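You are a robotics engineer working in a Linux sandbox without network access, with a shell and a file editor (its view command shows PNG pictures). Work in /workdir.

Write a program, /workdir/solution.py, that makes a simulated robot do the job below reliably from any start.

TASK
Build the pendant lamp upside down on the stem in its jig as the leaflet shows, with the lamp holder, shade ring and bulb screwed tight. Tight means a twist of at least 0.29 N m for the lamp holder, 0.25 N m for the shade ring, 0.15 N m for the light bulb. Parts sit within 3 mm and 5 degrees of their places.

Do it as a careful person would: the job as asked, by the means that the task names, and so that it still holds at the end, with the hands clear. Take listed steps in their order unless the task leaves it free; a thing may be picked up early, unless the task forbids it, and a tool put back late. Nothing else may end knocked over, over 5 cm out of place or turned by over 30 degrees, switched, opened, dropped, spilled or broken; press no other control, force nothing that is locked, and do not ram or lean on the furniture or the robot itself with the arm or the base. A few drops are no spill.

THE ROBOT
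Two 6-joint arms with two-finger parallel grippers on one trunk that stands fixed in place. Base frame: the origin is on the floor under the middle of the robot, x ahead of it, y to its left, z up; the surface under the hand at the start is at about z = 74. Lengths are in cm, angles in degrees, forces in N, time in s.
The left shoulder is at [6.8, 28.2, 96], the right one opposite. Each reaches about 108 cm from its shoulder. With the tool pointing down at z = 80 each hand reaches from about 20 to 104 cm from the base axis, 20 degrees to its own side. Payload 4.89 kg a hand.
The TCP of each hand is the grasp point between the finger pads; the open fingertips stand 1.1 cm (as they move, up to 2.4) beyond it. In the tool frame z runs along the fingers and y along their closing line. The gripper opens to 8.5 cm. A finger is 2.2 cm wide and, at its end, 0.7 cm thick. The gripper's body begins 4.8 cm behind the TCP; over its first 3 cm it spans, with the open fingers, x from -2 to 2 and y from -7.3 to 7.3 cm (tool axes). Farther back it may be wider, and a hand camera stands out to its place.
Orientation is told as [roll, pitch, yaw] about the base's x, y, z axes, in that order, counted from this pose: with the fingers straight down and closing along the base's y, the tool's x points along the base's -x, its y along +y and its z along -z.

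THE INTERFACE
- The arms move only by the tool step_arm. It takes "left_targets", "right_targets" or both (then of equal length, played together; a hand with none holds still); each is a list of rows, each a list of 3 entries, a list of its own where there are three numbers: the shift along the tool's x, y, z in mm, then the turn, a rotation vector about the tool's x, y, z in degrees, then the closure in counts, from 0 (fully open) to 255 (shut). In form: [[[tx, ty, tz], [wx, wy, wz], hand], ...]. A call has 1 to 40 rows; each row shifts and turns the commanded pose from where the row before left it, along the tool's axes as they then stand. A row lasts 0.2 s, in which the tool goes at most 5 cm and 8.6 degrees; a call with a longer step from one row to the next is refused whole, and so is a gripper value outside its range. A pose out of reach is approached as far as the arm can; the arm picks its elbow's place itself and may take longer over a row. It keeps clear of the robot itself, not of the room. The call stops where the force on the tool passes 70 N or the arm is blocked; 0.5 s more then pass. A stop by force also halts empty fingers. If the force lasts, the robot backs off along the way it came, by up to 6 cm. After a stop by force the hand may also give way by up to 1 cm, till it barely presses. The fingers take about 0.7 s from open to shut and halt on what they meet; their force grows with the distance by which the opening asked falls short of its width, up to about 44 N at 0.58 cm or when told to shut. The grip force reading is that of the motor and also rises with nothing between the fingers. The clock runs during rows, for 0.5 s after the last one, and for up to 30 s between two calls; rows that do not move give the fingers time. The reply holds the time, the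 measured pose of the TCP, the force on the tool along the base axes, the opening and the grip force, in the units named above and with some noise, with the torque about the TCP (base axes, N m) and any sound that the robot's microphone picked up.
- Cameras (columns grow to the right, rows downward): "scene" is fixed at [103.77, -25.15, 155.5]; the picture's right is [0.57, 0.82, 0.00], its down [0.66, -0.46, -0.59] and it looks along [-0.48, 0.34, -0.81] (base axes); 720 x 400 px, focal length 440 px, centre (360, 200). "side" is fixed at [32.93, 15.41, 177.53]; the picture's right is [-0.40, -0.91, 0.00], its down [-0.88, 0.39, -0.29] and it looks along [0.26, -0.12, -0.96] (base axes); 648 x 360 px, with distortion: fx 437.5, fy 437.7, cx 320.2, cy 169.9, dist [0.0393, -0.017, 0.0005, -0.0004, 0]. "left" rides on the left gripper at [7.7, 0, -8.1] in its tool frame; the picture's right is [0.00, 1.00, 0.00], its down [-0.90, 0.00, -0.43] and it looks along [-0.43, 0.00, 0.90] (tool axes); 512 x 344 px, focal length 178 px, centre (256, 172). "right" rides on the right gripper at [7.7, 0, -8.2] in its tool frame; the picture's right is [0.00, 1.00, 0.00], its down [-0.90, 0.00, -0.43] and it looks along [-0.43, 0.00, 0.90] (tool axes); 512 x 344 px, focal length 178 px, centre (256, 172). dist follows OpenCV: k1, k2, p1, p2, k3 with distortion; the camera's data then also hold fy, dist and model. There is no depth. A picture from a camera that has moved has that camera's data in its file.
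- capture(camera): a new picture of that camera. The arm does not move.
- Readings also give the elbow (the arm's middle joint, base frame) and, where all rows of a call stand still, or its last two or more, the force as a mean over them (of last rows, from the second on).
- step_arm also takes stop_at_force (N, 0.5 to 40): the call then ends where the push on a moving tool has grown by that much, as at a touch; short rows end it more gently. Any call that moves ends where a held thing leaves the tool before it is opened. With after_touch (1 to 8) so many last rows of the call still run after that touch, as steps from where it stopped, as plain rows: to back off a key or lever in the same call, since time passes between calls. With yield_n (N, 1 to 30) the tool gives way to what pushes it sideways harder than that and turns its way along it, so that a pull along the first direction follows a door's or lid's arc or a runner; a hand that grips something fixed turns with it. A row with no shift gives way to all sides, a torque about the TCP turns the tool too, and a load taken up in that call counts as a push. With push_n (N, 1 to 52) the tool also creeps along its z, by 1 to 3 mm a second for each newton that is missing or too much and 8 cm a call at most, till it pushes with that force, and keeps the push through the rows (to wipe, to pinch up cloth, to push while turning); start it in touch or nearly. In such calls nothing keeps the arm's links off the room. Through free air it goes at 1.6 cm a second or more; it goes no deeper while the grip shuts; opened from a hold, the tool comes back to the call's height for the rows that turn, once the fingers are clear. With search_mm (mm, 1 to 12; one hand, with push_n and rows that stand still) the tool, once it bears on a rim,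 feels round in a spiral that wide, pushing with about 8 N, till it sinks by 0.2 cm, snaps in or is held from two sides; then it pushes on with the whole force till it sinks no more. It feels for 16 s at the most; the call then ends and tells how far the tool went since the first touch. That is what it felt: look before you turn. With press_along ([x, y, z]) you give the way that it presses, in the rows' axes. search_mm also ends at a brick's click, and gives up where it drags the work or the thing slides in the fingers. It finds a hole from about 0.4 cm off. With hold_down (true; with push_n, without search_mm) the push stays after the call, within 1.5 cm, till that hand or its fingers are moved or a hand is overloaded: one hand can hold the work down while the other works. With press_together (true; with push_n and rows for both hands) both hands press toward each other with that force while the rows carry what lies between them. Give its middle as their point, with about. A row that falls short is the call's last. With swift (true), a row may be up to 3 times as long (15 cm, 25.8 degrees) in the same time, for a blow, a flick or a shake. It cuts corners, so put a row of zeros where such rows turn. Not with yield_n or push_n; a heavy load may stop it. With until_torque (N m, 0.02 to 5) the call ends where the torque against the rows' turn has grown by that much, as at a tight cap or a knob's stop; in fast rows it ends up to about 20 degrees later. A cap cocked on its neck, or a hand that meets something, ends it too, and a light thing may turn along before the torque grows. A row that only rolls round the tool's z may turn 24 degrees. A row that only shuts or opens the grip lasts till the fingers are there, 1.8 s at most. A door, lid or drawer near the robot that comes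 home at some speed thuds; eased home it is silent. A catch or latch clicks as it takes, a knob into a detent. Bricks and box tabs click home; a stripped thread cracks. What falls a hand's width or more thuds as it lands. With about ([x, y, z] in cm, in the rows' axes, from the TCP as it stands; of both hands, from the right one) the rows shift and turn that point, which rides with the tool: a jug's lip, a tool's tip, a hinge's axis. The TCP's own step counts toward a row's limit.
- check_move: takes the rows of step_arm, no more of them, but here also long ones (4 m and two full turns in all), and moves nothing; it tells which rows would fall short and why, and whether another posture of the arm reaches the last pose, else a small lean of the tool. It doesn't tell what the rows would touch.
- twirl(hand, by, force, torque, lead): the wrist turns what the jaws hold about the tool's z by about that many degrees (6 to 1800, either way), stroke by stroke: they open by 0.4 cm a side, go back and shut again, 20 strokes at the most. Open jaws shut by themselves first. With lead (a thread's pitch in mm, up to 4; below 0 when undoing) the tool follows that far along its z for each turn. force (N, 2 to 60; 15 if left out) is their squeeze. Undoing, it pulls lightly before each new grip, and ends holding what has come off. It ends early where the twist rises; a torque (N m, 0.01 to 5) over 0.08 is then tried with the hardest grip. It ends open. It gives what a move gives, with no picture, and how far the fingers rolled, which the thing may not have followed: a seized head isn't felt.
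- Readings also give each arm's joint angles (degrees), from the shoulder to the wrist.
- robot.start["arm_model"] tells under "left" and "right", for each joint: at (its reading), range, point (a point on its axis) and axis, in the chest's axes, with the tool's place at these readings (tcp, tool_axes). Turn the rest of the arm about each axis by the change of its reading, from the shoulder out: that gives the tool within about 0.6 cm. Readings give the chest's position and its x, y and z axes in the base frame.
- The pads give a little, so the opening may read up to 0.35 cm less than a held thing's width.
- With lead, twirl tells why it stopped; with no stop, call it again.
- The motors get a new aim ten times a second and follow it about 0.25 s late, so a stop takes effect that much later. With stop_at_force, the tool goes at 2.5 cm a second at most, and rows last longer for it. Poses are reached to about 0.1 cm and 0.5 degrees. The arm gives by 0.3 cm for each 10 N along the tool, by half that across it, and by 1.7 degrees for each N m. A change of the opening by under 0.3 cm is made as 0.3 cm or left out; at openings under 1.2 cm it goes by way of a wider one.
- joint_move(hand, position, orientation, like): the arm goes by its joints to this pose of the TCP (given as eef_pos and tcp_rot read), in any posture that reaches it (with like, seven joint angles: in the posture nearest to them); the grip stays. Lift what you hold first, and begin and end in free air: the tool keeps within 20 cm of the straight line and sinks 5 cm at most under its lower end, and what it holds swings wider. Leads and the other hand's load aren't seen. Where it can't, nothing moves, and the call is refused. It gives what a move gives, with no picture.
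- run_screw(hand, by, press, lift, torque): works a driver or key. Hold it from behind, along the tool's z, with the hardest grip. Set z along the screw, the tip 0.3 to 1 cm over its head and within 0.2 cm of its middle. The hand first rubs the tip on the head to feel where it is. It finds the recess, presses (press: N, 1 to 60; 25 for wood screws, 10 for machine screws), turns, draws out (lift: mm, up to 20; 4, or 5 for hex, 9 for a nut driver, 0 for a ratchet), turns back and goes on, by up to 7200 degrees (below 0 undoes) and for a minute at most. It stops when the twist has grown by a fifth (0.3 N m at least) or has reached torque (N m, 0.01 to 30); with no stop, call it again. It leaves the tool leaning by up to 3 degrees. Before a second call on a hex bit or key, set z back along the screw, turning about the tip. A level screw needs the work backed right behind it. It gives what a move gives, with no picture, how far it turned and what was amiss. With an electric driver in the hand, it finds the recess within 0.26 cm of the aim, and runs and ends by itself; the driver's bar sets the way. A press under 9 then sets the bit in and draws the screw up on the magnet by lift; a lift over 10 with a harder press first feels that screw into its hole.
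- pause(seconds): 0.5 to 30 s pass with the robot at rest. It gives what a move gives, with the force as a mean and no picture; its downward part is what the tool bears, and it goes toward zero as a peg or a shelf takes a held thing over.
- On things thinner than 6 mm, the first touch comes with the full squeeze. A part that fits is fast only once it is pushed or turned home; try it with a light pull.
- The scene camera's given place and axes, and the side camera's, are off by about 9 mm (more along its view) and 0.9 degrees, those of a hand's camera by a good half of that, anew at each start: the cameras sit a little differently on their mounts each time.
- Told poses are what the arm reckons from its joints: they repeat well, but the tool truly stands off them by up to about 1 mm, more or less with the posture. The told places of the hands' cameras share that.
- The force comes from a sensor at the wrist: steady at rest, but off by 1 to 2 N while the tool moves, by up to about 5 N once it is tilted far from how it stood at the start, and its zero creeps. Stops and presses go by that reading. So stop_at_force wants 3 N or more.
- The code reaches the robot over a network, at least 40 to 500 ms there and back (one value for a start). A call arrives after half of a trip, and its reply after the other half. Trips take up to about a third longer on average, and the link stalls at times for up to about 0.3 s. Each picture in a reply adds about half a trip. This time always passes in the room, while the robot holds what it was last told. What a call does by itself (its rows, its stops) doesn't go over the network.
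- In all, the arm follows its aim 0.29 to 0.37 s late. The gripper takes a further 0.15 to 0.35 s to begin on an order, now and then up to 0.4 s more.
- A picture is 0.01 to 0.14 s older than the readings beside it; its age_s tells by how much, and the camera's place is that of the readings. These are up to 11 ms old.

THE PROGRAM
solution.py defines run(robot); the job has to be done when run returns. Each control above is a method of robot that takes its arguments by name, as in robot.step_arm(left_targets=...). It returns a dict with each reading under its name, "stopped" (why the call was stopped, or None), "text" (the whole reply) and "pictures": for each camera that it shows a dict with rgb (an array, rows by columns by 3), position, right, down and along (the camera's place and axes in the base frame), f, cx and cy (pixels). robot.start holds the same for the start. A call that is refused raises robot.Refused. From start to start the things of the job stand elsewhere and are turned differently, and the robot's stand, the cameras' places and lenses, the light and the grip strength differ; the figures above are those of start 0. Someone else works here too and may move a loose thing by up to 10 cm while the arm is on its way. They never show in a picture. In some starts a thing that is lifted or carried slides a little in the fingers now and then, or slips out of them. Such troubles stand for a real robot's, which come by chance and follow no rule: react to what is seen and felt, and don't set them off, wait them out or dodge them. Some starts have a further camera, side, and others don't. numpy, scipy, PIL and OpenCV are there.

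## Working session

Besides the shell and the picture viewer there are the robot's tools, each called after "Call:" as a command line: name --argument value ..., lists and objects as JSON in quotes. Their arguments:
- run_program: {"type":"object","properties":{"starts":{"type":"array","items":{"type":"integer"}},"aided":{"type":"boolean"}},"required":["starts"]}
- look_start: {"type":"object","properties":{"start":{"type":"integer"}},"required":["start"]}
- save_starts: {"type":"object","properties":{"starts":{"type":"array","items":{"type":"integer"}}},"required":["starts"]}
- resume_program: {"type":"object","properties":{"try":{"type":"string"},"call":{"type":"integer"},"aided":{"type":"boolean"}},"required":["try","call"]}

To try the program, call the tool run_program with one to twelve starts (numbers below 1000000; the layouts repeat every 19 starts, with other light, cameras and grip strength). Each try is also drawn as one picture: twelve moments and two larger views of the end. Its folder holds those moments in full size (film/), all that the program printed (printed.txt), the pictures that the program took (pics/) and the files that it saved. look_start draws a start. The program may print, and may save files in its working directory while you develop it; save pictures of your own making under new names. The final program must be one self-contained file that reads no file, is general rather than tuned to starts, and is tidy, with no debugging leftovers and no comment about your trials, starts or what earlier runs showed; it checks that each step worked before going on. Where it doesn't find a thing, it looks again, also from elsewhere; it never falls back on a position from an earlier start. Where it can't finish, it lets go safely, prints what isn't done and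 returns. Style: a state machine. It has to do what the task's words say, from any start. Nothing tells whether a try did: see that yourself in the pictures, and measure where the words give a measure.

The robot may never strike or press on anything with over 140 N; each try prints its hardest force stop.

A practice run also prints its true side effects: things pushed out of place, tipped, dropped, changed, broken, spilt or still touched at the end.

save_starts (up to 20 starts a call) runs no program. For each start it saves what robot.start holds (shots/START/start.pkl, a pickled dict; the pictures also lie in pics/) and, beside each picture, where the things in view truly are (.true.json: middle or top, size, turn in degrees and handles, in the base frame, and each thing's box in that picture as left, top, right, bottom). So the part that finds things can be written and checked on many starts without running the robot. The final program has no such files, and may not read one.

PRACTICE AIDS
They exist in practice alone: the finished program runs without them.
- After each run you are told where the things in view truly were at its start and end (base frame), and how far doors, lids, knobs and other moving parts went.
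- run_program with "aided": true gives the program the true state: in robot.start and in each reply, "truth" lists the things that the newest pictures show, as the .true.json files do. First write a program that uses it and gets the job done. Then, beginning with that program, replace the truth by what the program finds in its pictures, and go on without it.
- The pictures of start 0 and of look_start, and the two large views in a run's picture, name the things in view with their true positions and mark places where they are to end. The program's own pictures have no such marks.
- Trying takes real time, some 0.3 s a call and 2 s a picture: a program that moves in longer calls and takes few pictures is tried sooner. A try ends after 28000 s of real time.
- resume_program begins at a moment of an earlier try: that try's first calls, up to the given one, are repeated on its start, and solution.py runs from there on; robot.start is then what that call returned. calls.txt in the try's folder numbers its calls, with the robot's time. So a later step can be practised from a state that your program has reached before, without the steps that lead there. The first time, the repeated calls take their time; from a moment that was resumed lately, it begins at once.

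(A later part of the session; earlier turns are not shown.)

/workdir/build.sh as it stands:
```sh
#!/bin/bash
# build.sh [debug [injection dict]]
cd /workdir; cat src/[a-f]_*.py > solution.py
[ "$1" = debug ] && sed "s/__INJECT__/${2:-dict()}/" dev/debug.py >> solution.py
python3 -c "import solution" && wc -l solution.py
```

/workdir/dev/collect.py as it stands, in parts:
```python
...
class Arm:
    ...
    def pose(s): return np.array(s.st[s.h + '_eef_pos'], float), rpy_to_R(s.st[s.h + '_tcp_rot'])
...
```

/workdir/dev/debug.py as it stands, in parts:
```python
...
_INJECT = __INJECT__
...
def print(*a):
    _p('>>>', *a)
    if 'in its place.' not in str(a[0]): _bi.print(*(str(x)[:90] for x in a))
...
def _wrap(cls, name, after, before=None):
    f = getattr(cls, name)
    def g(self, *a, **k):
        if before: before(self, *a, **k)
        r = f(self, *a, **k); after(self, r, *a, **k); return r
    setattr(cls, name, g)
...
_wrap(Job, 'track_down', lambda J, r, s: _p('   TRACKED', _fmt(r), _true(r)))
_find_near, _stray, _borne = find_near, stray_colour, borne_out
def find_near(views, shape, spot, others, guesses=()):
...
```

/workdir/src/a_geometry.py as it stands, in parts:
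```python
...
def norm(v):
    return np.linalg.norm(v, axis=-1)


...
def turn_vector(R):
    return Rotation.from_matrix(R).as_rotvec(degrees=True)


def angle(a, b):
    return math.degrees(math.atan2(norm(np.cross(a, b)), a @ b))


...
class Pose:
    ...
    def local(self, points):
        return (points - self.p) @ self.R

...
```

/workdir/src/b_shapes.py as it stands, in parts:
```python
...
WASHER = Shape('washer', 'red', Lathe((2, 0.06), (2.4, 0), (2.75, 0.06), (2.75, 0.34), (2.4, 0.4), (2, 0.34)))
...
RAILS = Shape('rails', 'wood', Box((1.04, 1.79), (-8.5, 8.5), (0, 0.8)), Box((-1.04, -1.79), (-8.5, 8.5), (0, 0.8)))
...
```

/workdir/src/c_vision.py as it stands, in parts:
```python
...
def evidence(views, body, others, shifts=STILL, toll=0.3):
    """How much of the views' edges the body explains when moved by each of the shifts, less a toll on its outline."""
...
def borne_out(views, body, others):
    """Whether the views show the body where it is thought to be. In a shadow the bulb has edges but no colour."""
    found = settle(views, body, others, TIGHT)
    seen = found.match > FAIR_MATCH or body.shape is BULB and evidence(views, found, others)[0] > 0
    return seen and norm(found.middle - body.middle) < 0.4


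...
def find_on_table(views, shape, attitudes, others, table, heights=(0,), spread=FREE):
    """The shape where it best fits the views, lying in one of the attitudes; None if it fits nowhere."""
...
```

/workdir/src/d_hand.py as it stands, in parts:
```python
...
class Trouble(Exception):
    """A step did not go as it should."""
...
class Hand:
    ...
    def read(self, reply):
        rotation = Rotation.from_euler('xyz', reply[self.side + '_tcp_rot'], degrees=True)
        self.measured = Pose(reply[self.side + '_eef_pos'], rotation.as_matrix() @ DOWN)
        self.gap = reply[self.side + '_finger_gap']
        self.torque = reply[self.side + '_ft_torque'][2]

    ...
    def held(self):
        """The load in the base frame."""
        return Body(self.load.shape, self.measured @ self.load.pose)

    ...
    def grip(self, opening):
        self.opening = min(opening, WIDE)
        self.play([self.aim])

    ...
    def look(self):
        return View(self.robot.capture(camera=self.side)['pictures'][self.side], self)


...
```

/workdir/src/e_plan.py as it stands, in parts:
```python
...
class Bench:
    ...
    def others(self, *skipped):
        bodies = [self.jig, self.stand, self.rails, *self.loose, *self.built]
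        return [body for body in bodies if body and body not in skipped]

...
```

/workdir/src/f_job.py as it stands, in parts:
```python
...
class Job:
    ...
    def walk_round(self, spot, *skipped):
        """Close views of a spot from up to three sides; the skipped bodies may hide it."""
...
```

```bash
cd /workdir && for s in 50 53 56; do echo "=== $s"; grep -B7 -A1 "LETGO" runs/026_start$s/log.txt | awk '/n2  /||/until_torque/||/LETGO/' | cut -c1-170 | tail -42; done
```

```text
=== 50
   #64 116s l n2  [62.01, -0.04, 84.61] [0.0, 0.3, 0.0] F[0.6, 0.4, -0.6] T[-0.04, 0.08, -0.01] g2.40/28  
   LETGO height 4.65 seat 4.60
   #89 159s r n2  [61.9, -0.04, 86.05] [0.0, -0.1, 0.0] F[0.2, -0.9, 0.0] T[0.12, 0.03, -0.02] g5.64/28  
   LETGO height 6.35 seat 6.40
   #149 307s l n2  [62.0, -0.03, 86.63] [0.0, -0.1, -109.2] F[-0.3, 0.3, 1.5] T[0.17, 0.39, 0.38] g3.84/28  
   #150 308s l n2  [62.0, -0.03, 86.62] [-0.1, -0.1, -111.0] F[-0.6, 0.6, -0.3] T[-0.29, -0.4, 0.44] g3.84/28  
   #152 310s l n2  [62.06, 0.04, 86.6] [-0.1, -0.1, -112.0] F[0.1, 0.3, -0.1] T[-0.03, 0.02, -0.03] g5.12/0  
   #155 316s l n2  [62.02, 0.05, 86.65] [-0.2, -0.1, 119.0] F[0.3, 0.3, 0.1] T[-0.11, 0.06, 0.5] g3.76/28  
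   LETGO height 6.56 seat 6.70
   #179 353s r n2  [61.97, -0.12, 90.79] [0.3, 0.1, -70.0] F[0.3, -0.7, 0.1] T[0.1, 0.06, 0.0] g5.48/28  
   #181 356s r n2  [62.08, -0.05, 89.32] [-0.1, -0.2, -70.1] F[0.2, -0.4, 0.3] T[0.05, 0.02, -0.01] g5.48/28  
   #182 357s r n2  [61.95, -0.05, 89.35] [-0.1, -0.2, -70.0] F[0.0, -0.4, 0.4] T[0.05, 0.0, -0.01] g5.48/27  
   LETGO height 9.13 seat 9.05
   #209 398s r n2  [63.24, -29.83, 84.29] [0.7, 40.3, 0.6] F[2.7, 1.0, -1.1] T[-0.07, 0.39, 0.07] g4.48/18  
   #211 401s r n2  [63.16, -29.94, 82.76] [-0.3, 40.3, -0.5] F[3.5, 1.2, -1.0] T[-0.09, 0.45, 0.11] g4.48/18  
   #212 402s r n2  [63.22, -29.84, 82.74] [0.2, 40.0, 0.3] F[3.4, 1.1, -0.7] T[-0.11, 0.42, 0.1] g4.48/18  
   LETGO height 0.27 seat 9.45
   #274 513s l n2  [61.68, 8.23, 92.71] [-17.3, -0.7, 0.3] F[1.4, 0.3, -1.3] T[0.16, 0.19, -0.03] g0.48/26  
   #276 516s l n2  [61.78, 8.14, 91.24] [-17.4, -0.3, -0.1] F[1.7, 0.5, -0.9] T[0.15, 0.23, -0.05] g0.48/26  
   #277 517s l n2  [61.78, 8.14, 91.23] [-17.4, -0.3, -0.2] F[1.7, 0.8, -0.8] T[0.12, 0.21, -0.05] g0.48/26  
   LETGO height 9.46 seat 9.45
   #302 560s r n2  [62.12, 0.06, 90.56] [0.3, -0.1, 70.0] F[0.8, -0.6, 0.2] T[0.07, 0.12, 0.0] g5.45/28  
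   #303 561s r n2  [62.04, -0.0, 90.68] [0.3, -0.1, 69.9] F[1.2, -0.8, 0.1] T[0.11, 0.17, -0.01] g5.45/28  
   #305 564s r n2  [62.02, -0.01, 89.14] [0.3, -0.1, 70.0] F[0.5, -0.3, 0.3] T[0.04, 0.07, 0.01] g5.45/28  
   #306 565s r n2  [62.03, 0.0, 89.25] [0.3, -0.1, 70.0] F[0.8, -0.4, 0.5] T[0.05, 0.12, 0.0] g5.45/28  
   LETGO height 9.88 seat 9.78
   #365 719s r n2  [62.05, -0.02, 86.89] [0.3, -0.2, 118.4] F[1.4, -0.2, 0.1] T[-0.08, 0.32, 0.11] g4.72/28  
   #366 720s r n2  [62.05, -0.02, 86.89] [0.4, 0.0, 116.4] F[2.2, 0.2, 0.5] T[-0.03, 0.46, 0.17] g4.72/28  
   #367 722s r n2  [62.05, -0.02, 86.89] [0.3, -0.2, 114.5] F[2.6, 0.6, 0.7] T[-0.06, 0.54, 0.21] g4.72/27  
   #368 723s r n2  [62.05, -0.02, 86.89] [0.2, -0.1, 112.3] F[1.3, -0.8, 1.5] T[-0.02, 0.33, 0.26] g4.72/28  
   #369 724s r n2  [62.05, -0.02, 86.89] [0.3, -0.1, 110.7] F[2.5, -0.5, 0.5] T[0.16, 0.05, 0.27] g4.72/28  
   #370 725s r n2  [62.05, -0.02, 86.89] [0.3, 0.0, 108.6] F[0.4, -0.7, 1.3] T[0.0, 0.04, 0.34] g4.72/28  
   #371 726s r n2  [62.05, -0.02, 86.89] [0.3, -0.1, 106.7] F[-0.4, -1.5, 2.3] T[0.12, -0.06, 0.43] g4.72/28  
   LETGO height 10.19 seat 10.18
   #441 871s r n2  [62.01, -0.03, 91.3] [0.0, 0.0, 19.0] F[0.2, -0.3, -0.1] T[0.0, 0.01, 0.12] g4.44/17  
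   #442 872s r n2  [62.01, -0.03, 91.3] [0.0, 0.0, 17.1] F[1.3, -0.4, 0.0] T[0.02, 0.17, 0.15] g4.44/16  
   #443 873s r n2  [62.01, -0.03, 91.29] [0.0, 0.0, 15.0] F[0.8, -0.6, -0.1] T[0.08, 0.1, 0.18] g4.44/17  
   #444 874s r n2  [62.01, -0.03, 91.29] [0.0, 0.0, 12.9] F[0.4, -0.3, 0.1] T[0.01, 0.05, 0.18] g4.44/16  
   #445 876s r n2  [62.01, -0.03, 91.29] [0.0, 0.0, 11.1] F[0.5, -0.4, 0.0] T[0.02, 0.06, 0.2] g4.44/17  
   #446 877s r n2  [62.01, -0.03, 91.29] [0.0, 0.0, 9.1] F[1.1, -0.4, 0.4] T[0.02, 0.15, 0.23] g4.44/17  
   #447 878s r n2  [62.01, -0.03, 91.29] [0.0, 0.0, 7.1] F[1.0, -0.3, 0.3] T[0.02, 0.13, 0.24] g4.44/17  
   LETGO height 10.61 seat 10.72
=== 53
   #64 123s l n2  [61.88, -4.96, 84.97] [0.2, 0.9, 0.0] F[-0.2, -0.2, 0.0] T[0.02, -0.03, -0.01] g2.24/33  
   #65 124s l n2  [61.83, -4.82, 84.87] [0.2, 0.9, 0.0] F[-0.1, -0.1, 0.4] T[0.0, -0.04, -0.01] g2.24/33  
   LETGO height 4.46 seat 4.60
   #89 166s l n2  [61.92, -4.86, 86.01] [-0.1, 0.2, 0.1] F[-0.3, -0.2, -0.6] T[0.01, -0.04, -0.01] g5.80/33  
   #91 169s l n2  [61.88, -4.92, 84.54] [-0.1, 0.2, 0.1] F[-0.2, -0.5, -0.3] T[0.07, -0.02, 0.0] g5.80/33  
   LETGO height 6.40 seat 6.40
   #145 319s l n2  [61.89, -5.01, 86.7] [-0.1, -0.4, -110.1] F[-1.7, 0.2, 0.0] T[-0.02, -0.46, 0.21] g3.76/31  
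   #146 321s l n2  [61.89, -5.01, 86.71] [-0.2, -0.4, -112.0] F[-1.5, 0.2, 0.7] T[0.0, -0.3, 0.37] g3.76/32  
   #148 323s l n2  [61.93, -4.93, 86.81] [-0.1, 0.1, -112.6] F[0.1, -0.1, 0.1] T[0.02, 0.02, -0.01] g5.08/0  
   #151 330s l n2  [61.93, -4.93, 86.82] [0.1, -0.1, 118.9] F[1.3, -0.7, 0.2] T[-0.14, 0.17, 0.5] g3.76/32  
   LETGO height 6.74 seat 6.70
   #175 370s r n2  [61.91, -5.05, 90.78] [0.3, -0.3, -0.1] F[0.8, -0.4, -1.9] T[0.06, 0.09, 0.01] g5.36/33  
   #177 372s r n2  [61.9, -5.03, 89.38] [-0.2, 0.0, -0.1] F[-0.1, -0.2, -0.8] T[0.05, -0.03, 0.02] g5.36/33  
   #178 374s r n2  [61.84, -4.88, 89.26] [0.3, -0.3, -0.1] F[-0.2, -0.8, -1.4] T[0.12, -0.05, 0.02] g5.36/32  
   LETGO height 9.04 seat 9.05
   #202 418s r n2  [61.83, -34.92, 84.1] [-0.5, -37.2, 0.6] F[-1.1, -0.9, -6.2] T[0.08, -0.67, 0.05] g4.40/17  
   #204 421s r n2  [61.83, -34.91, 82.61] [-0.2, -36.8, -0.1] F[-0.6, -0.9, -5.7] T[0.08, -0.56, 0.07] g4.40/17  
   #205 422s r n2  [61.82, -34.9, 82.6] [-0.5, -37.2, 0.1] F[-0.7, -0.8, -5.9] T[0.06, -0.59, 0.06] g4.40/17  
   LETGO height 0.25 seat 9.45
   #231 478s l n2  [62.47, 3.24, 92.89] [-15.7, 0.4, 0.0] F[-0.6, 0.8, -1.2] T[0.09, -0.09, 0.01] g0.48/31  
   #233 481s l n2  [62.5, 3.25, 91.33] [-15.7, 0.4, 0.0] F[-0.6, 1.0, -1.6] T[0.03, -0.1, 0.05] g0.48/31  
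   #234 482s l n2  [62.54, 3.14, 91.33] [-15.7, 0.4, 0.0] F[-0.8, 1.1, -1.6] T[0.02, -0.12, 0.06] g0.48/31  
   LETGO height 9.45 seat 9.45
   #260 530s r n2  [61.96, -4.87, 90.85] [0.2, -0.4, -60.3] F[0.4, 0.4, -1.0] T[-0.05, 0.05, -0.01] g5.44/33  
   #262 532s r n2  [61.84, -4.92, 89.23] [0.4, 0.3, -59.8] F[0.4, -0.4, -1.1] T[0.08, 0.05, 0.01] g5.44/33  
   #263 534s r n2  [61.98, -4.9, 89.33] [0.6, -0.1, -60.2] F[0.3, -0.1, -1.1] T[0.04, 0.03, 0.01] g5.44/32  
   LETGO height 9.82 seat 9.78
   #325 704s r n2  [61.98, -5.0, 86.8] [0.0, -0.1, 116.3] F[0.9, -0.8, -0.8] T[0.13, 0.11, 0.14] g4.68/32  
   #326 706s r n2  [61.98, -5.0, 86.79] [0.0, -0.1, 114.3] F[0.7, -1.5, -1.0] T[0.22, 0.07, 0.19] g4.68/33  
   #327 707s r n2  [61.98, -5.0, 86.79] [0.0, -0.1, 112.5] F[1.3, -1.2, -0.6] T[0.18, 0.16, 0.19] g4.68/33  
   #328 708s r n2  [61.98, -5.0, 86.79] [0.0, -0.1, 110.6] F[1.3, -0.7, -0.5] T[0.11, 0.21, 0.24] g4.68/33  
   #329 709s r n2  [61.98, -5.0, 86.79] [0.0, -0.1, 108.4] F[0.5, -0.1, -0.5] T[0.13, 0.19, 0.25] g4.68/32  
   #330 711s r n2  [61.98, -5.0, 86.79] [0.0, -0.1, 106.6] F[1.1, -0.5, -1.1] T[0.03, 0.27, 0.36] g4.68/33  
   #331 712s r n2  [61.98, -5.0, 86.79] [0.0, -0.1, 104.7] F[-1.7, -2.1, 1.0] T[0.19, -0.04, 0.44] g4.68/32  
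   LETGO height 10.10 seat 10.18
   #380 832s r n30 {'push_n': 4, 'until_torque': 0.1} [62.01, -5.0, 91.24] [0.2, 0.0, 18.4] F[1.2, 0.0, 0.0] T[0.04, 0.08, -0.13] g4.40/18 STOP 
   #381 833s r n2  [62.01, -5.0, 91.24] [0.2, 0.0, 17.1] F[0.4, -1.0, -0.7] T[0.16, 0.03, 0.18] g4.40/18  
   #382 835s r n2  [62.01, -5.0, 91.24] [0.2, 0.0, 15.3] F[0.7, -0.4, -1.8] T[0.07, 0.09, 0.19] g4.40/18  
   #383 836s r n2  [62.02, -5.0, 91.24] [0.2, 0.0, 13.4] F[1.1, -0.3, -0.7] T[0.04, 0.13, 0.2] g4.40/18  
   #384 837s r n2  [62.02, -5.0, 91.23] [0.2, 0.0, 11.1] F[1.1, -0.4, -0.6] T[0.06, 0.14, 0.21] g4.40/18  
   #385 838s r n2  [62.02, -5.0, 91.23] [0.2, 0.0, 9.4] F[0.4, -0.6, -0.8] T[0.07, 0.05, 0.26] g4.40/18  
   LETGO height 10.64 seat 10.72
=== 56
   LETGO height 4.63 seat 4.60
   #128 253s r n2  [62.04, -0.0, 85.92] [-0.1, 0.1, 0.2] F[-0.3, -0.5, -0.7] T[0.06, -0.04, 0.01] g5.68/44  
   #130 256s r n2  [62.04, 0.01, 84.56] [-0.1, 0.1, 0.2] F[-0.3, 0.1, -0.2] T[-0.02, -0.05, 0.03] g5.68/43  
   #131 257s r n2  [62.07, -0.09, 84.53] [-0.1, 0.1, -0.3] F[-0.5, -0.1, -0.4] T[0.0, -0.08, 0.02] g5.68/43  
   LETGO height 6.39 seat 6.40
   #185 398s l n2  [62.01, -0.01, 86.81] [0.0, 0.1, -120.1] F[-0.5, 1.0, -0.7] T[-0.14, -0.07, 0.02] g5.13/0  
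   #186 400s l n2  [61.95, 0.07, 87.03] [-0.3, -0.4, -120.1] F[0.4, 1.0, -0.9] T[-0.12, 0.05, 0.01] g5.13/0  
   #189 414s l n30 {'push_n': 4, 'until_torque': 0.1} [61.99, -0.07, 86.96] [0.0, -0.2, -105.6] F[0.0, 0.3, 0.1] T[-0.04, -0.04, -0.35] g3.81/45 STOP 
   #190 416s l n2  [62.0, -0.07, 86.96] [0.0, -0.2, -105.6] F[1.2, -0.4, -0.9] T[-0.02, 0.1, 0.5] g3.81/44  
   #191 417s l n2  [61.99, -0.06, 86.95] [0.0, -0.2, -107.6] F[1.2, 0.1, -0.6] T[-0.26, -0.24, 0.69] g3.81/44  
   LETGO height 6.82 seat 6.70
   #215 458s r n2  [62.06, 0.19, 90.78] [-0.1, -0.3, 60.2] F[0.1, -0.5, -0.2] T[0.06, 0.01, 0.01] g5.47/43  
   #217 461s r n2  [62.13, 0.1, 89.23] [-0.1, -0.3, 60.2] F[0.3, -1.1, -0.2] T[0.16, 0.06, 0.02] g5.47/43  
   LETGO height 9.16 seat 9.05
   #240 506s r n2  [63.29, -29.99, 84.2] [0.1, 50.0, 0.0] F[-1.4, 0.8, -1.0] T[-0.06, -0.12, 0.17] g4.45/17  
   #242 508s r n2  [63.31, -29.99, 82.82] [-0.6, 49.8, -0.5] F[-1.4, 1.4, -1.3] T[-0.12, -0.09, 0.23] g4.45/17  
   #243 510s r n2  [63.3, -30.0, 82.81] [-0.6, 49.8, -0.5] F[-1.6, 1.5, -1.3] T[-0.11, -0.09, 0.23] g4.45/17  
   LETGO height 0.14 seat 9.45
   #267 554s l n2  [62.52, 8.12, 92.63] [-17.8, -0.1, 0.0] F[-0.2, 1.0, -2.5] T[0.0, -0.03, 0.0] g0.51/42  
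   #269 557s l n2  [62.46, 8.11, 91.18] [-18.2, 0.1, 0.0] F[0.8, 1.4, -2.7] T[-0.05, 0.13, -0.03] g0.51/42  
   #270 559s l n2  [62.35, 8.15, 91.09] [-18.2, 0.1, 0.0] F[0.4, 1.3, -3.0] T[-0.07, 0.07, -0.02] g0.51/42  
   LETGO height 9.52 seat 9.45
   #295 607s r n2  [61.98, 0.01, 90.82] [-0.4, 0.5, -79.8] F[0.2, -0.7, -0.2] T[0.09, 0.03, 0.0] g5.37/43  
   #297 610s r n2  [61.98, 0.0, 89.26] [-0.4, 0.5, -79.8] F[0.3, -0.6, 0.3] T[0.08, 0.04, 0.01] g5.37/44  
   #298 611s r n2  [62.06, 0.05, 89.37] [0.2, 0.2, -80.3] F[0.5, -0.9, 0.0] T[0.13, 0.08, 0.0] g5.37/43  
   LETGO height 9.83 seat 9.78
   #366 792s l n2  [62.0, -0.0, 86.83] [0.2, 0.0, 112.6] F[1.5, 0.8, -0.4] T[0.08, -0.22, 0.12] g4.79/43  
   #367 793s l n2  [62.0, -0.01, 86.82] [0.1, 0.0, 110.6] F[3.6, 1.4, -2.0] T[-0.18, 0.1, 0.28] g4.79/43  
   #368 794s l n2  [62.0, -0.01, 86.82] [0.2, 0.0, 108.6] F[-1.0, 0.0, -0.1] T[0.21, -0.56, 0.14] g4.79/43  
   #369 796s l n2  [62.0, -0.01, 86.81] [0.2, -0.1, 106.6] F[-3.4, 0.3, 1.4] T[0.16, -0.38, 0.16] g4.79/43  
   #370 797s l n2  [62.0, -0.01, 86.8] [0.2, -0.1, 104.8] F[-3.2, 1.1, 1.9] T[-0.21, 0.16, 0.36] g4.79/43  
   #371 798s l n2  [62.0, -0.01, 86.79] [0.2, -0.1, 102.7] F[0.8, 0.9, -1.1] T[-0.01, -0.39, 0.34] g4.79/43  
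   #372 800s l n2  [62.0, -0.01, 86.79] [0.2, -0.1, 101.0] F[-1.5, 0.2, 0.2] T[-0.03, 0.12, 0.5] g4.79/42  
   LETGO height 10.21 seat 10.18
   #423 923s r n30 {'push_n': 4, 'until_torque': 0.1} [62.0, -0.09, 91.32] [-0.2, -0.2, 17.6] F[0.8, -0.1, 1.2] T[0.08, 0.06, -0.15] g4.45/17 STOP 
   #424 924s r n2  [62.0, -0.08, 91.31] [-0.2, -0.1, 16.4] F[1.0, -0.3, 0.6] T[0.04, 0.13, 0.16] g4.45/17  
   #425 925s r n2  [62.0, -0.08, 91.31] [-0.2, -0.1, 14.4] F[0.1, -0.4, 0.2] T[0.05, 0.02, 0.18] g4.45/17  
   #426 927s r n2  [62.0, -0.08, 91.31] [-0.2, -0.1, 12.4] F[-0.1, -0.4, 0.5] T[0.06, -0.01, 0.21] g4.45/17  
   #427 928s r n2  [62.0, -0.08, 91.31] [-0.2, -0.1, 10.2] F[0.4, -0.7, 0.5] T[0.1, 0.06, 0.22] g4.45/17  
   #428 929s r n2  [62.0, -0.08, 91.31] [-0.2, -0.1, 8.5] F[0.0, -0.8, 0.6] T[0.09, -0.03, 0.23] g4.45/17  
   #429 930s r n2  [62.0, -0.08, 91.3] [-0.2, -0.1, 6.2] F[0.3, 0.0, -0.2] T[-0.01, 0.03, 0.25] g4.45/17  
   LETGO height 10.63 seat 10.72
```

```bash
cd /workdir && awk 'length>120{print FILENAME":"FNR": "length": "$0}' src/*.py; which pyflakes flake8 pycodestyle ruff; python3 -c "import pyflakes" 2>&1
```

```text
src/c_vision.py:91: 125:         small = cv2.resize(np.dstack([tone * bare[..., None], bare]), None, fx=0.125, fy=0.125, interpolation=cv2.INTER_AREA)
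src/c_vision.py:266: 123:         slide = math.hypot(norm(body.pose(held.pose.local(pads)) - pads) / 0.5, angle(body.pose.axis, held.pose.axis) / 10)
src/d_hand.py:79: 122:         return {self.side + '_targets': [[(10 * step.p).round(4).tolist(), turn_vector(step.R).round(4).tolist(), closure]
src/e_plan.py:52: 139:             if R is None or side < 0 and not (grip.radius or grip.lean) or tilt is None and (grip != grips[0] or aside or abs(pitch) > 10):
src/f_job.py:317: 126:             body = find_on_table(self.views, shape, turns, bench.others(), bench.table, (0, 0.7) if shape is WASHER else (0,))
src/f_job.py:462: 124:         if not (borne_out([self.hand.look()], part, others) or borne_out(self.walk_round(part.middle, part), part, others)):
Traceback (most recent call last):
  File "<string>", line 1, in <module>
    import pyflakes
ModuleNotFoundError: No module named 'pyflakes'which: no pyflakes in (/usr/local/sbin:/usr/local/bin:/usr/sbin:/usr/bin:/sbin:/bin)
which: no flake8 in (/usr/local/sbin:/usr/local/bin:/usr/sbin:/usr/bin:/sbin:/bin)
which: no pycodestyle in (/usr/local/sbin:/usr/local/bin:/usr/sbin:/usr/bin:/sbin:/bin)
which: no ruff in (/usr/local/sbin:/usr/local/bin:/usr/sbin:/usr/bin:/sbin:/bin)
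```

```bash
cd /workdir && cp -r src src_v3 && python3 - <<'E'
import re
def rep(f,a,b):
    s=open(f).read(); assert s.count(a)==1,(f,a,s.count(a)); open(f,'w').write(s.replace(a,b))
rep('src/c_vision.py',"""        small = cv2.resize(np.dstack([tone * bare[..., None], bare]), None, fx=0.125, fy=0.125, interpolation=cv2.INTER_AREA)
        small = cv2.GaussianBlur(small, (0, 0), 2.5)
        tone -= cv2.resize(small[..., :3] / (small[..., 3:] + 0.01), tuple(self.size))
""","""        shading = np.dstack([tone * bare[..., None], bare])
        shading = cv2.resize(shading, None, fx=0.125, fy=0.125, interpolation=cv2.INTER_AREA)
        shading = cv2.GaussianBlur(shading, (0, 0), 2.5)
        tone -= cv2.resize(shading[..., :3] / (shading[..., 3:] + 0.01), tuple(self.size))
""")
rep('src/c_vision.py',"""        slide = math.hypot(norm(body.pose(held.pose.local(pads)) - pads) / 0.5, angle(body.pose.axis, held.pose.axis) / 10)
        return max(0, evidence([view], body, others)[0]) * (1.05 if body is held else 1 - 0.07 * slide)
""","""        slid, turned = norm(body.pose(held.pose.local(pads)) - pads), angle(body.pose.axis, held.pose.axis)
        likely = 1.05 if body is held else 1 - 0.07 * math.hypot(slid / 0.5, turned / 10)
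        return max(0, evidence([view], body, others)[0]) * likely
""")
rep('src/d_hand.py',"""        return {self.side + '_targets': [[(10 * step.p).round(4).tolist(), turn_vector(step.R).round(4).tolist(), closure]
                                         for step in steps]}
""","""        rows = [[(10 * step.p).round(4).tolist(), turn_vector(step.R).round(4).tolist(), closure] for step in steps]
        return {self.side + '_targets': rows}
""")
rep('src/e_plan.py',"""            if R is None or side < 0 and not (grip.radius or grip.lean) or tilt is None and (grip != grips[0] or aside or abs(pitch) > 10):
                continue
""","""            mirrored = side < 0 and not (grip.radius or grip.lean)
            square = grip == grips[0] and not aside and abs(pitch) <= 10
            if R is None or mirrored or tilt is None and not square:
                continue
""")
rep('src/f_job.py',"""            body = find_on_table(self.views, shape, turns, bench.others(), bench.table, (0, 0.7) if shape is WASHER else (0,))
""","""            heights = (0, RAILS.height - 0.1) if shape is WASHER else (0,)
            body = find_on_table(self.views, shape, turns, bench.others(), bench.table, heights)
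""")
rep('src/f_job.py',"""        if not (borne_out([self.hand.look()], part, others) or borne_out(self.walk_round(part.middle, part), part, others)):
""","""        seen = borne_out([self.hand.look()], part, others)
        if not (seen or borne_out(self.walk_round(part.middle, part), part, others)):
""")
E
awk 'length>120{print FILENAME":"FNR": "length": "$0}' src/*.py; ./build.sh debug "dict({'bulb':1},before=(2,6),times=1)"; python3 - <<'E'
import ast,collections
s=open('/workdir/src/a_geometry.py').read()
import glob
s=''.join(open(f).read() for f in sorted(glob.glob('/workdir/src/[a-f]_*.py')))
t=ast.parse(s)
names=collections.Counter()
for n in ast.walk(t):
    if isinstance(n,ast.Name) and isinstance(n.ctx,ast.Load): names[n.id]+=1
    if isinstance(n,ast.Attribute) and isinstance(n.ctx,ast.Load): names[n.attr]+=1
for n in ast.walk(t):
    if isinstance(n,(ast.FunctionDef,ast.ClassDef)) and not names[n.name]: print('unused def',n.name)
    if isinstance(n,ast.Name) and isinstance(n.ctx,ast.Store) and not names[n.id]: print('unused var',n.id)
    if isinstance(n,ast.Attribute) and isinstance(n.ctx,ast.Store) and not names[n.attr]: print('unused attr',n.attr)
    if isinstance(n,ast.alias) and not names[(n.asname or n.name)]: print('unused import',n.name)
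E
```

```text
1606 solution.py
unused def __init__
unused def __call__
unused def __matmul__
unused def __init__
unused def __init__
unused def __init__
unused def __init__
unused def __init__
unused def __init__
unused def __init__
unused def calibrate
unused def survey
unused def search
unused def choose
unused def pick
unused def put_down
unused def screw
unused def unscrew
unused def inspect
unused def recover
unused def finish
unused var _
unused var _
unused var _
unused var _
unused var _
unused var _
unused var _
unused var _
unused var _
```

Call:
run_program --starts '[12]' --aided true

```text
start 12: the program ran to its end; ended at 923 s after 484 calls; force stops 0; side effects: none; picture: runs/027_start12/film.png
truly, at the start (base frame, cm): brass spacer middle [58.1, 19.6, 74.9], turned -133.0 degrees; brass cup middle [51.6, -6.3, 75.0], turned 44.0 degrees; fibre washer middle [51.5, -19.0, 75.0], turned -90.0 degrees; fibre washer middle [52.0, -27.1, 75.0], turned -88.0 degrees; glass shade middle [61.9, 40.1, 75.8], turned -104.0 degrees; lamp holder middle [50.4, 18.0, 77.0], turned 63.0 degrees; shade ring middle [43.8, -23.7, 74.7], turned 170.0 degrees; light bulb middle [63.2, -20.7, 75.9], turned 55.0 degrees; pendant leaflet middle [92.5, 11.3, 87.3], turned -82.0 degrees
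truly, at the end (base frame, cm): brass spacer middle [62.0, 0.0, 79.5], turned -132.0 degrees; brass cup middle [62.0, 0.0, 81.4], turned 44.0 degrees; fibre washer middle [62.0, 0.0, 83.3], turned -98.0 degrees; fibre washer middle [62.0, 0.0, 84.0], turned -97.0 degrees; glass shade middle [62.0, -0.1, 85.3], turned -111.0 degrees; lamp holder middle [62.0, 0.0, 83.7], turned -176.0 degrees; shade ring middle [62.0, 0.0, 84.9], turned -83.0 degrees; light bulb middle [62.0, 0.0, 88.6], turned 70.0 degrees
MOUNT: the bulb has slipped out of the fingers
The lamp is built.
```

```bash
cd /workdir && grep -nE "^==|>>>|ERRAND|INJECT|TRACKED|NEAR|cpu" runs/027_start12/log.txt | cut -c1-220 | tail -50
```

```text
295:== mount (call 228, 410s, step 4)
306:== inspect (call 238, 433s, step 4)
310:>>> The shade is in its place.
311:== choose (call 240, 434s, step 5)
314:   ERRAND right washer mid [ 51.96 -27.08  74.95] axis [ 0. -0.  1.] tilt 0.1 m0.94 MOUNT yaw -70 lean 0 slant 0 width 5.5 open 7.7 cost 0.00/0.70
315:== pick (call 243, 440s, step 5)
331:== mount (call 255, 456s, step 5)
343:== inspect (call 266, 477s, step 5)
347:>>> The washer is in its place.
348:== choose (call 268, 479s, step 6)
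349:   ERRAND right shade ring mid [ 43.79 -23.69  74.78] axis [0. 0. 1.] tilt 0.0 m0.69 MOUNT yaw -0 lean 0 slant 0 width 4.8 open 7.0 cost 0.00/0.00
350:== pick (call 269, 479s, step 6)
366:== mount (call 281, 497s, step 6)
373:== screw (call 288, 512s, step 6)
418:== inspect (call 331, 629s, step 6)
422:>>> The shade ring is in its place.
423:== choose (call 333, 630s, step 7)
424:   ERRAND right bulb mid [ 62.47 -29.93  78.38] axis [0. 0. 1.] tilt 0.0 m1.00 MOUNT yaw 0 lean 0 slant 0 width 4.5 open 6.7 cost 0.00/0.00
425:== pick (call 334, 630s, step 7)
442:== mount (call 347, 648s, step 7)
443:   INJECTED DROP of bulb at [ 62.41 -29.83  80.82] -> [62.1, -1.38, 95.0] row 28 of 31
445:>>> MOUNT: the bulb has slipped out of the fingers
446:== recover (call 350, 657s, step 7)
448:== survey (call 351, 658s, step 7)
463:== search (call 365, 677s, step 7)
474:   NEAR 0 [59.28  3.39 86.6 ] bulb mid [58.69  2.56 85.97] axis [0.59 0.79 0.17] tilt 80.3 m0.66  ERR [-0.01 -0.04 -0.03] truetilt 82 cpu 8.0
475:   TRACKED bulb mid [58.69  2.56 85.97] axis [0.59 0.79 0.17] tilt 80.3 m0.66  ERR [-0.01 -0.04 -0.03] truetilt 82
476:   cpu 9.8
477:== choose (call 377, 694s, step 7)
478:   ERRAND left bulb mid [58.69  2.56 85.97] axis [0.59 0.79 0.17] tilt 80.3 m0.66 PUT_DOWN yaw 83 lean 25 slant 81 width 4.5 open 6.7 cost 4.20/6.71
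479:   cpu 22.7
480:== pick (call 378, 694s, step 7)
496:== put_down (call 390, 738s, step 7)
506:   cpu 6.3
507:== inspect (call 399, 761s, step 7)
511:== choose (call 401, 762s, step 7)
514:   ERRAND right bulb mid [ 66.08 -20.98  75.97] axis [0.5  0.84 0.18] tilt 79.7 m1.00 STAND yaw 65 lean 41 slant 40 width 4.5 open 6.7 cost 0.64/1.99
515:== pick (call 404, 770s, step 7)
532:== stand (call 417, 789s, step 7)
543:== inspect (call 427, 805s, step 7)
547:== choose (call 429, 806s, step 7)
548:   ERRAND right bulb mid [ 62.47 -29.93  78.38] axis [0. 0. 1.] tilt 0.0 m1.00 MOUNT yaw 0 lean 0 slant 0 width 4.5 open 6.7 cost 0.00/0.00
549:== pick (call 430, 806s, step 7)
565:== mount (call 442, 822s, step 7)
574:== screw (call 451, 837s, step 7)
606:== inspect (call 481, 917s, step 7)
610:>>> The bulb is in its place.
611:== choose (call 483, 918s, step 8)
612:== finish (call 483, 918s, step 8)
614:>>> The lamp is built.
```

View /workdir/runs/027_start12/film.png

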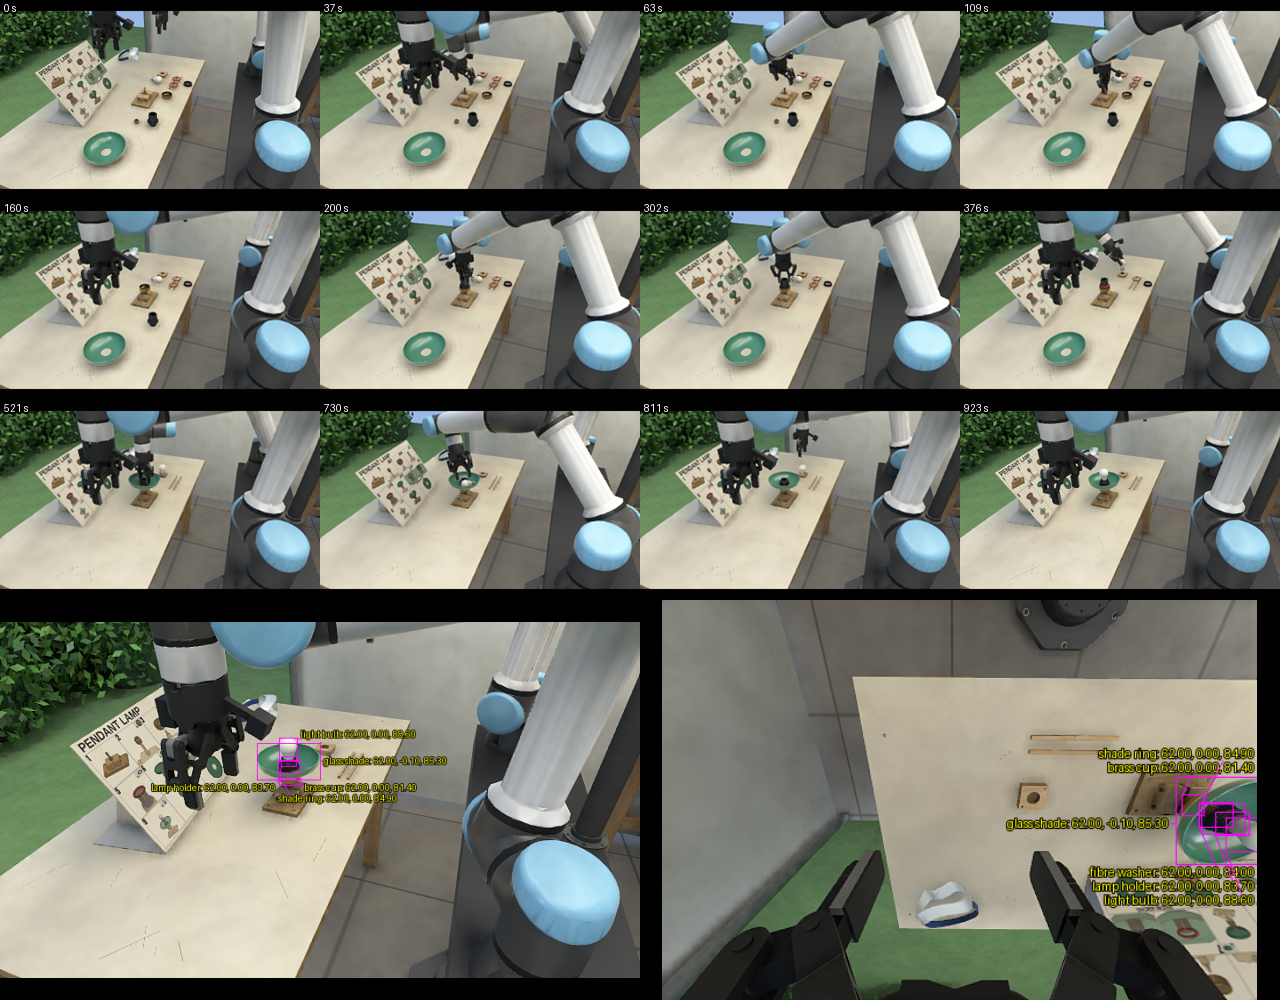

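```bash
cd /workdir && python3 - <<'E'
s=open('dev/debug.py').read()
if '_jam' not in s:
    s=s.replace("_find_near, _stray, _borne =","""def _jam(J, r, yaw):
    if _INJECT.get('jam') and _ST['state'] == 'screw' and not _ST.setdefault('jammed', {}).get(J.done):
        _ST['jammed'][J.done] = 1; raise Trouble('injected jam')
_wrap(Job, 'regrip', _jam)
_find_near, _stray, _borne =""")
    open('dev/debug.py','w').write(s)
E
./build.sh debug "dict(jam=1)"
```

```text
1610 solution.py
```

Call:
run_program --starts '[3]' --aided true

```text
start 3: the program ran to its end; ended at 1244 s after 634 calls; force stops 0; side effects: none; picture: runs/028_start3/film.png
truly, at the start (base frame, cm): brass spacer middle [73.6, -14.0, 74.9], turned -161.0 degrees; brass cup middle [65.3, 18.2, 75.0], turned -28.0 degrees; fibre washer middle [53.2, -16.8, 74.2], turned -109.0 degrees; fibre washer middle [61.3, -26.8, 74.2], turned -85.0 degrees; glass shade middle [64.1, 42.6, 75.8], turned -163.0 degrees; lamp holder middle [57.0, 7.9, 77.0], turned 73.0 degrees; shade ring middle [49.6, -45.9, 74.7], turned -1.0 degrees; light bulb middle [48.1, -6.7, 75.9], turned 165.0 degrees; pendant leaflet middle [92.9, 5.7, 87.3], turned -77.0 degrees
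truly, at the end (base frame, cm): brass spacer middle [62.0, -5.1, 79.5], turned -158.0 degrees; brass cup middle [62.0, -5.0, 81.4], turned -28.0 degrees; fibre washer middle [62.0, -5.0, 83.3], turned -119.0 degrees; fibre washer middle [62.1, -4.9, 84.0], turned -95.0 degrees; glass shade middle [62.1, -5.0, 85.3], turned -170.0 degrees; lamp holder middle [62.0, -5.0, 83.7], turned -43.0 degrees; shade ring middle [62.0, -5.0, 84.9], turned 89.0 degrees; light bulb middle [62.0, -5.0, 88.6], turned -157.0 degrees
SCREW: injected jam
SCREW: injected jam
SCREW: injected jam
The lamp is built.
```

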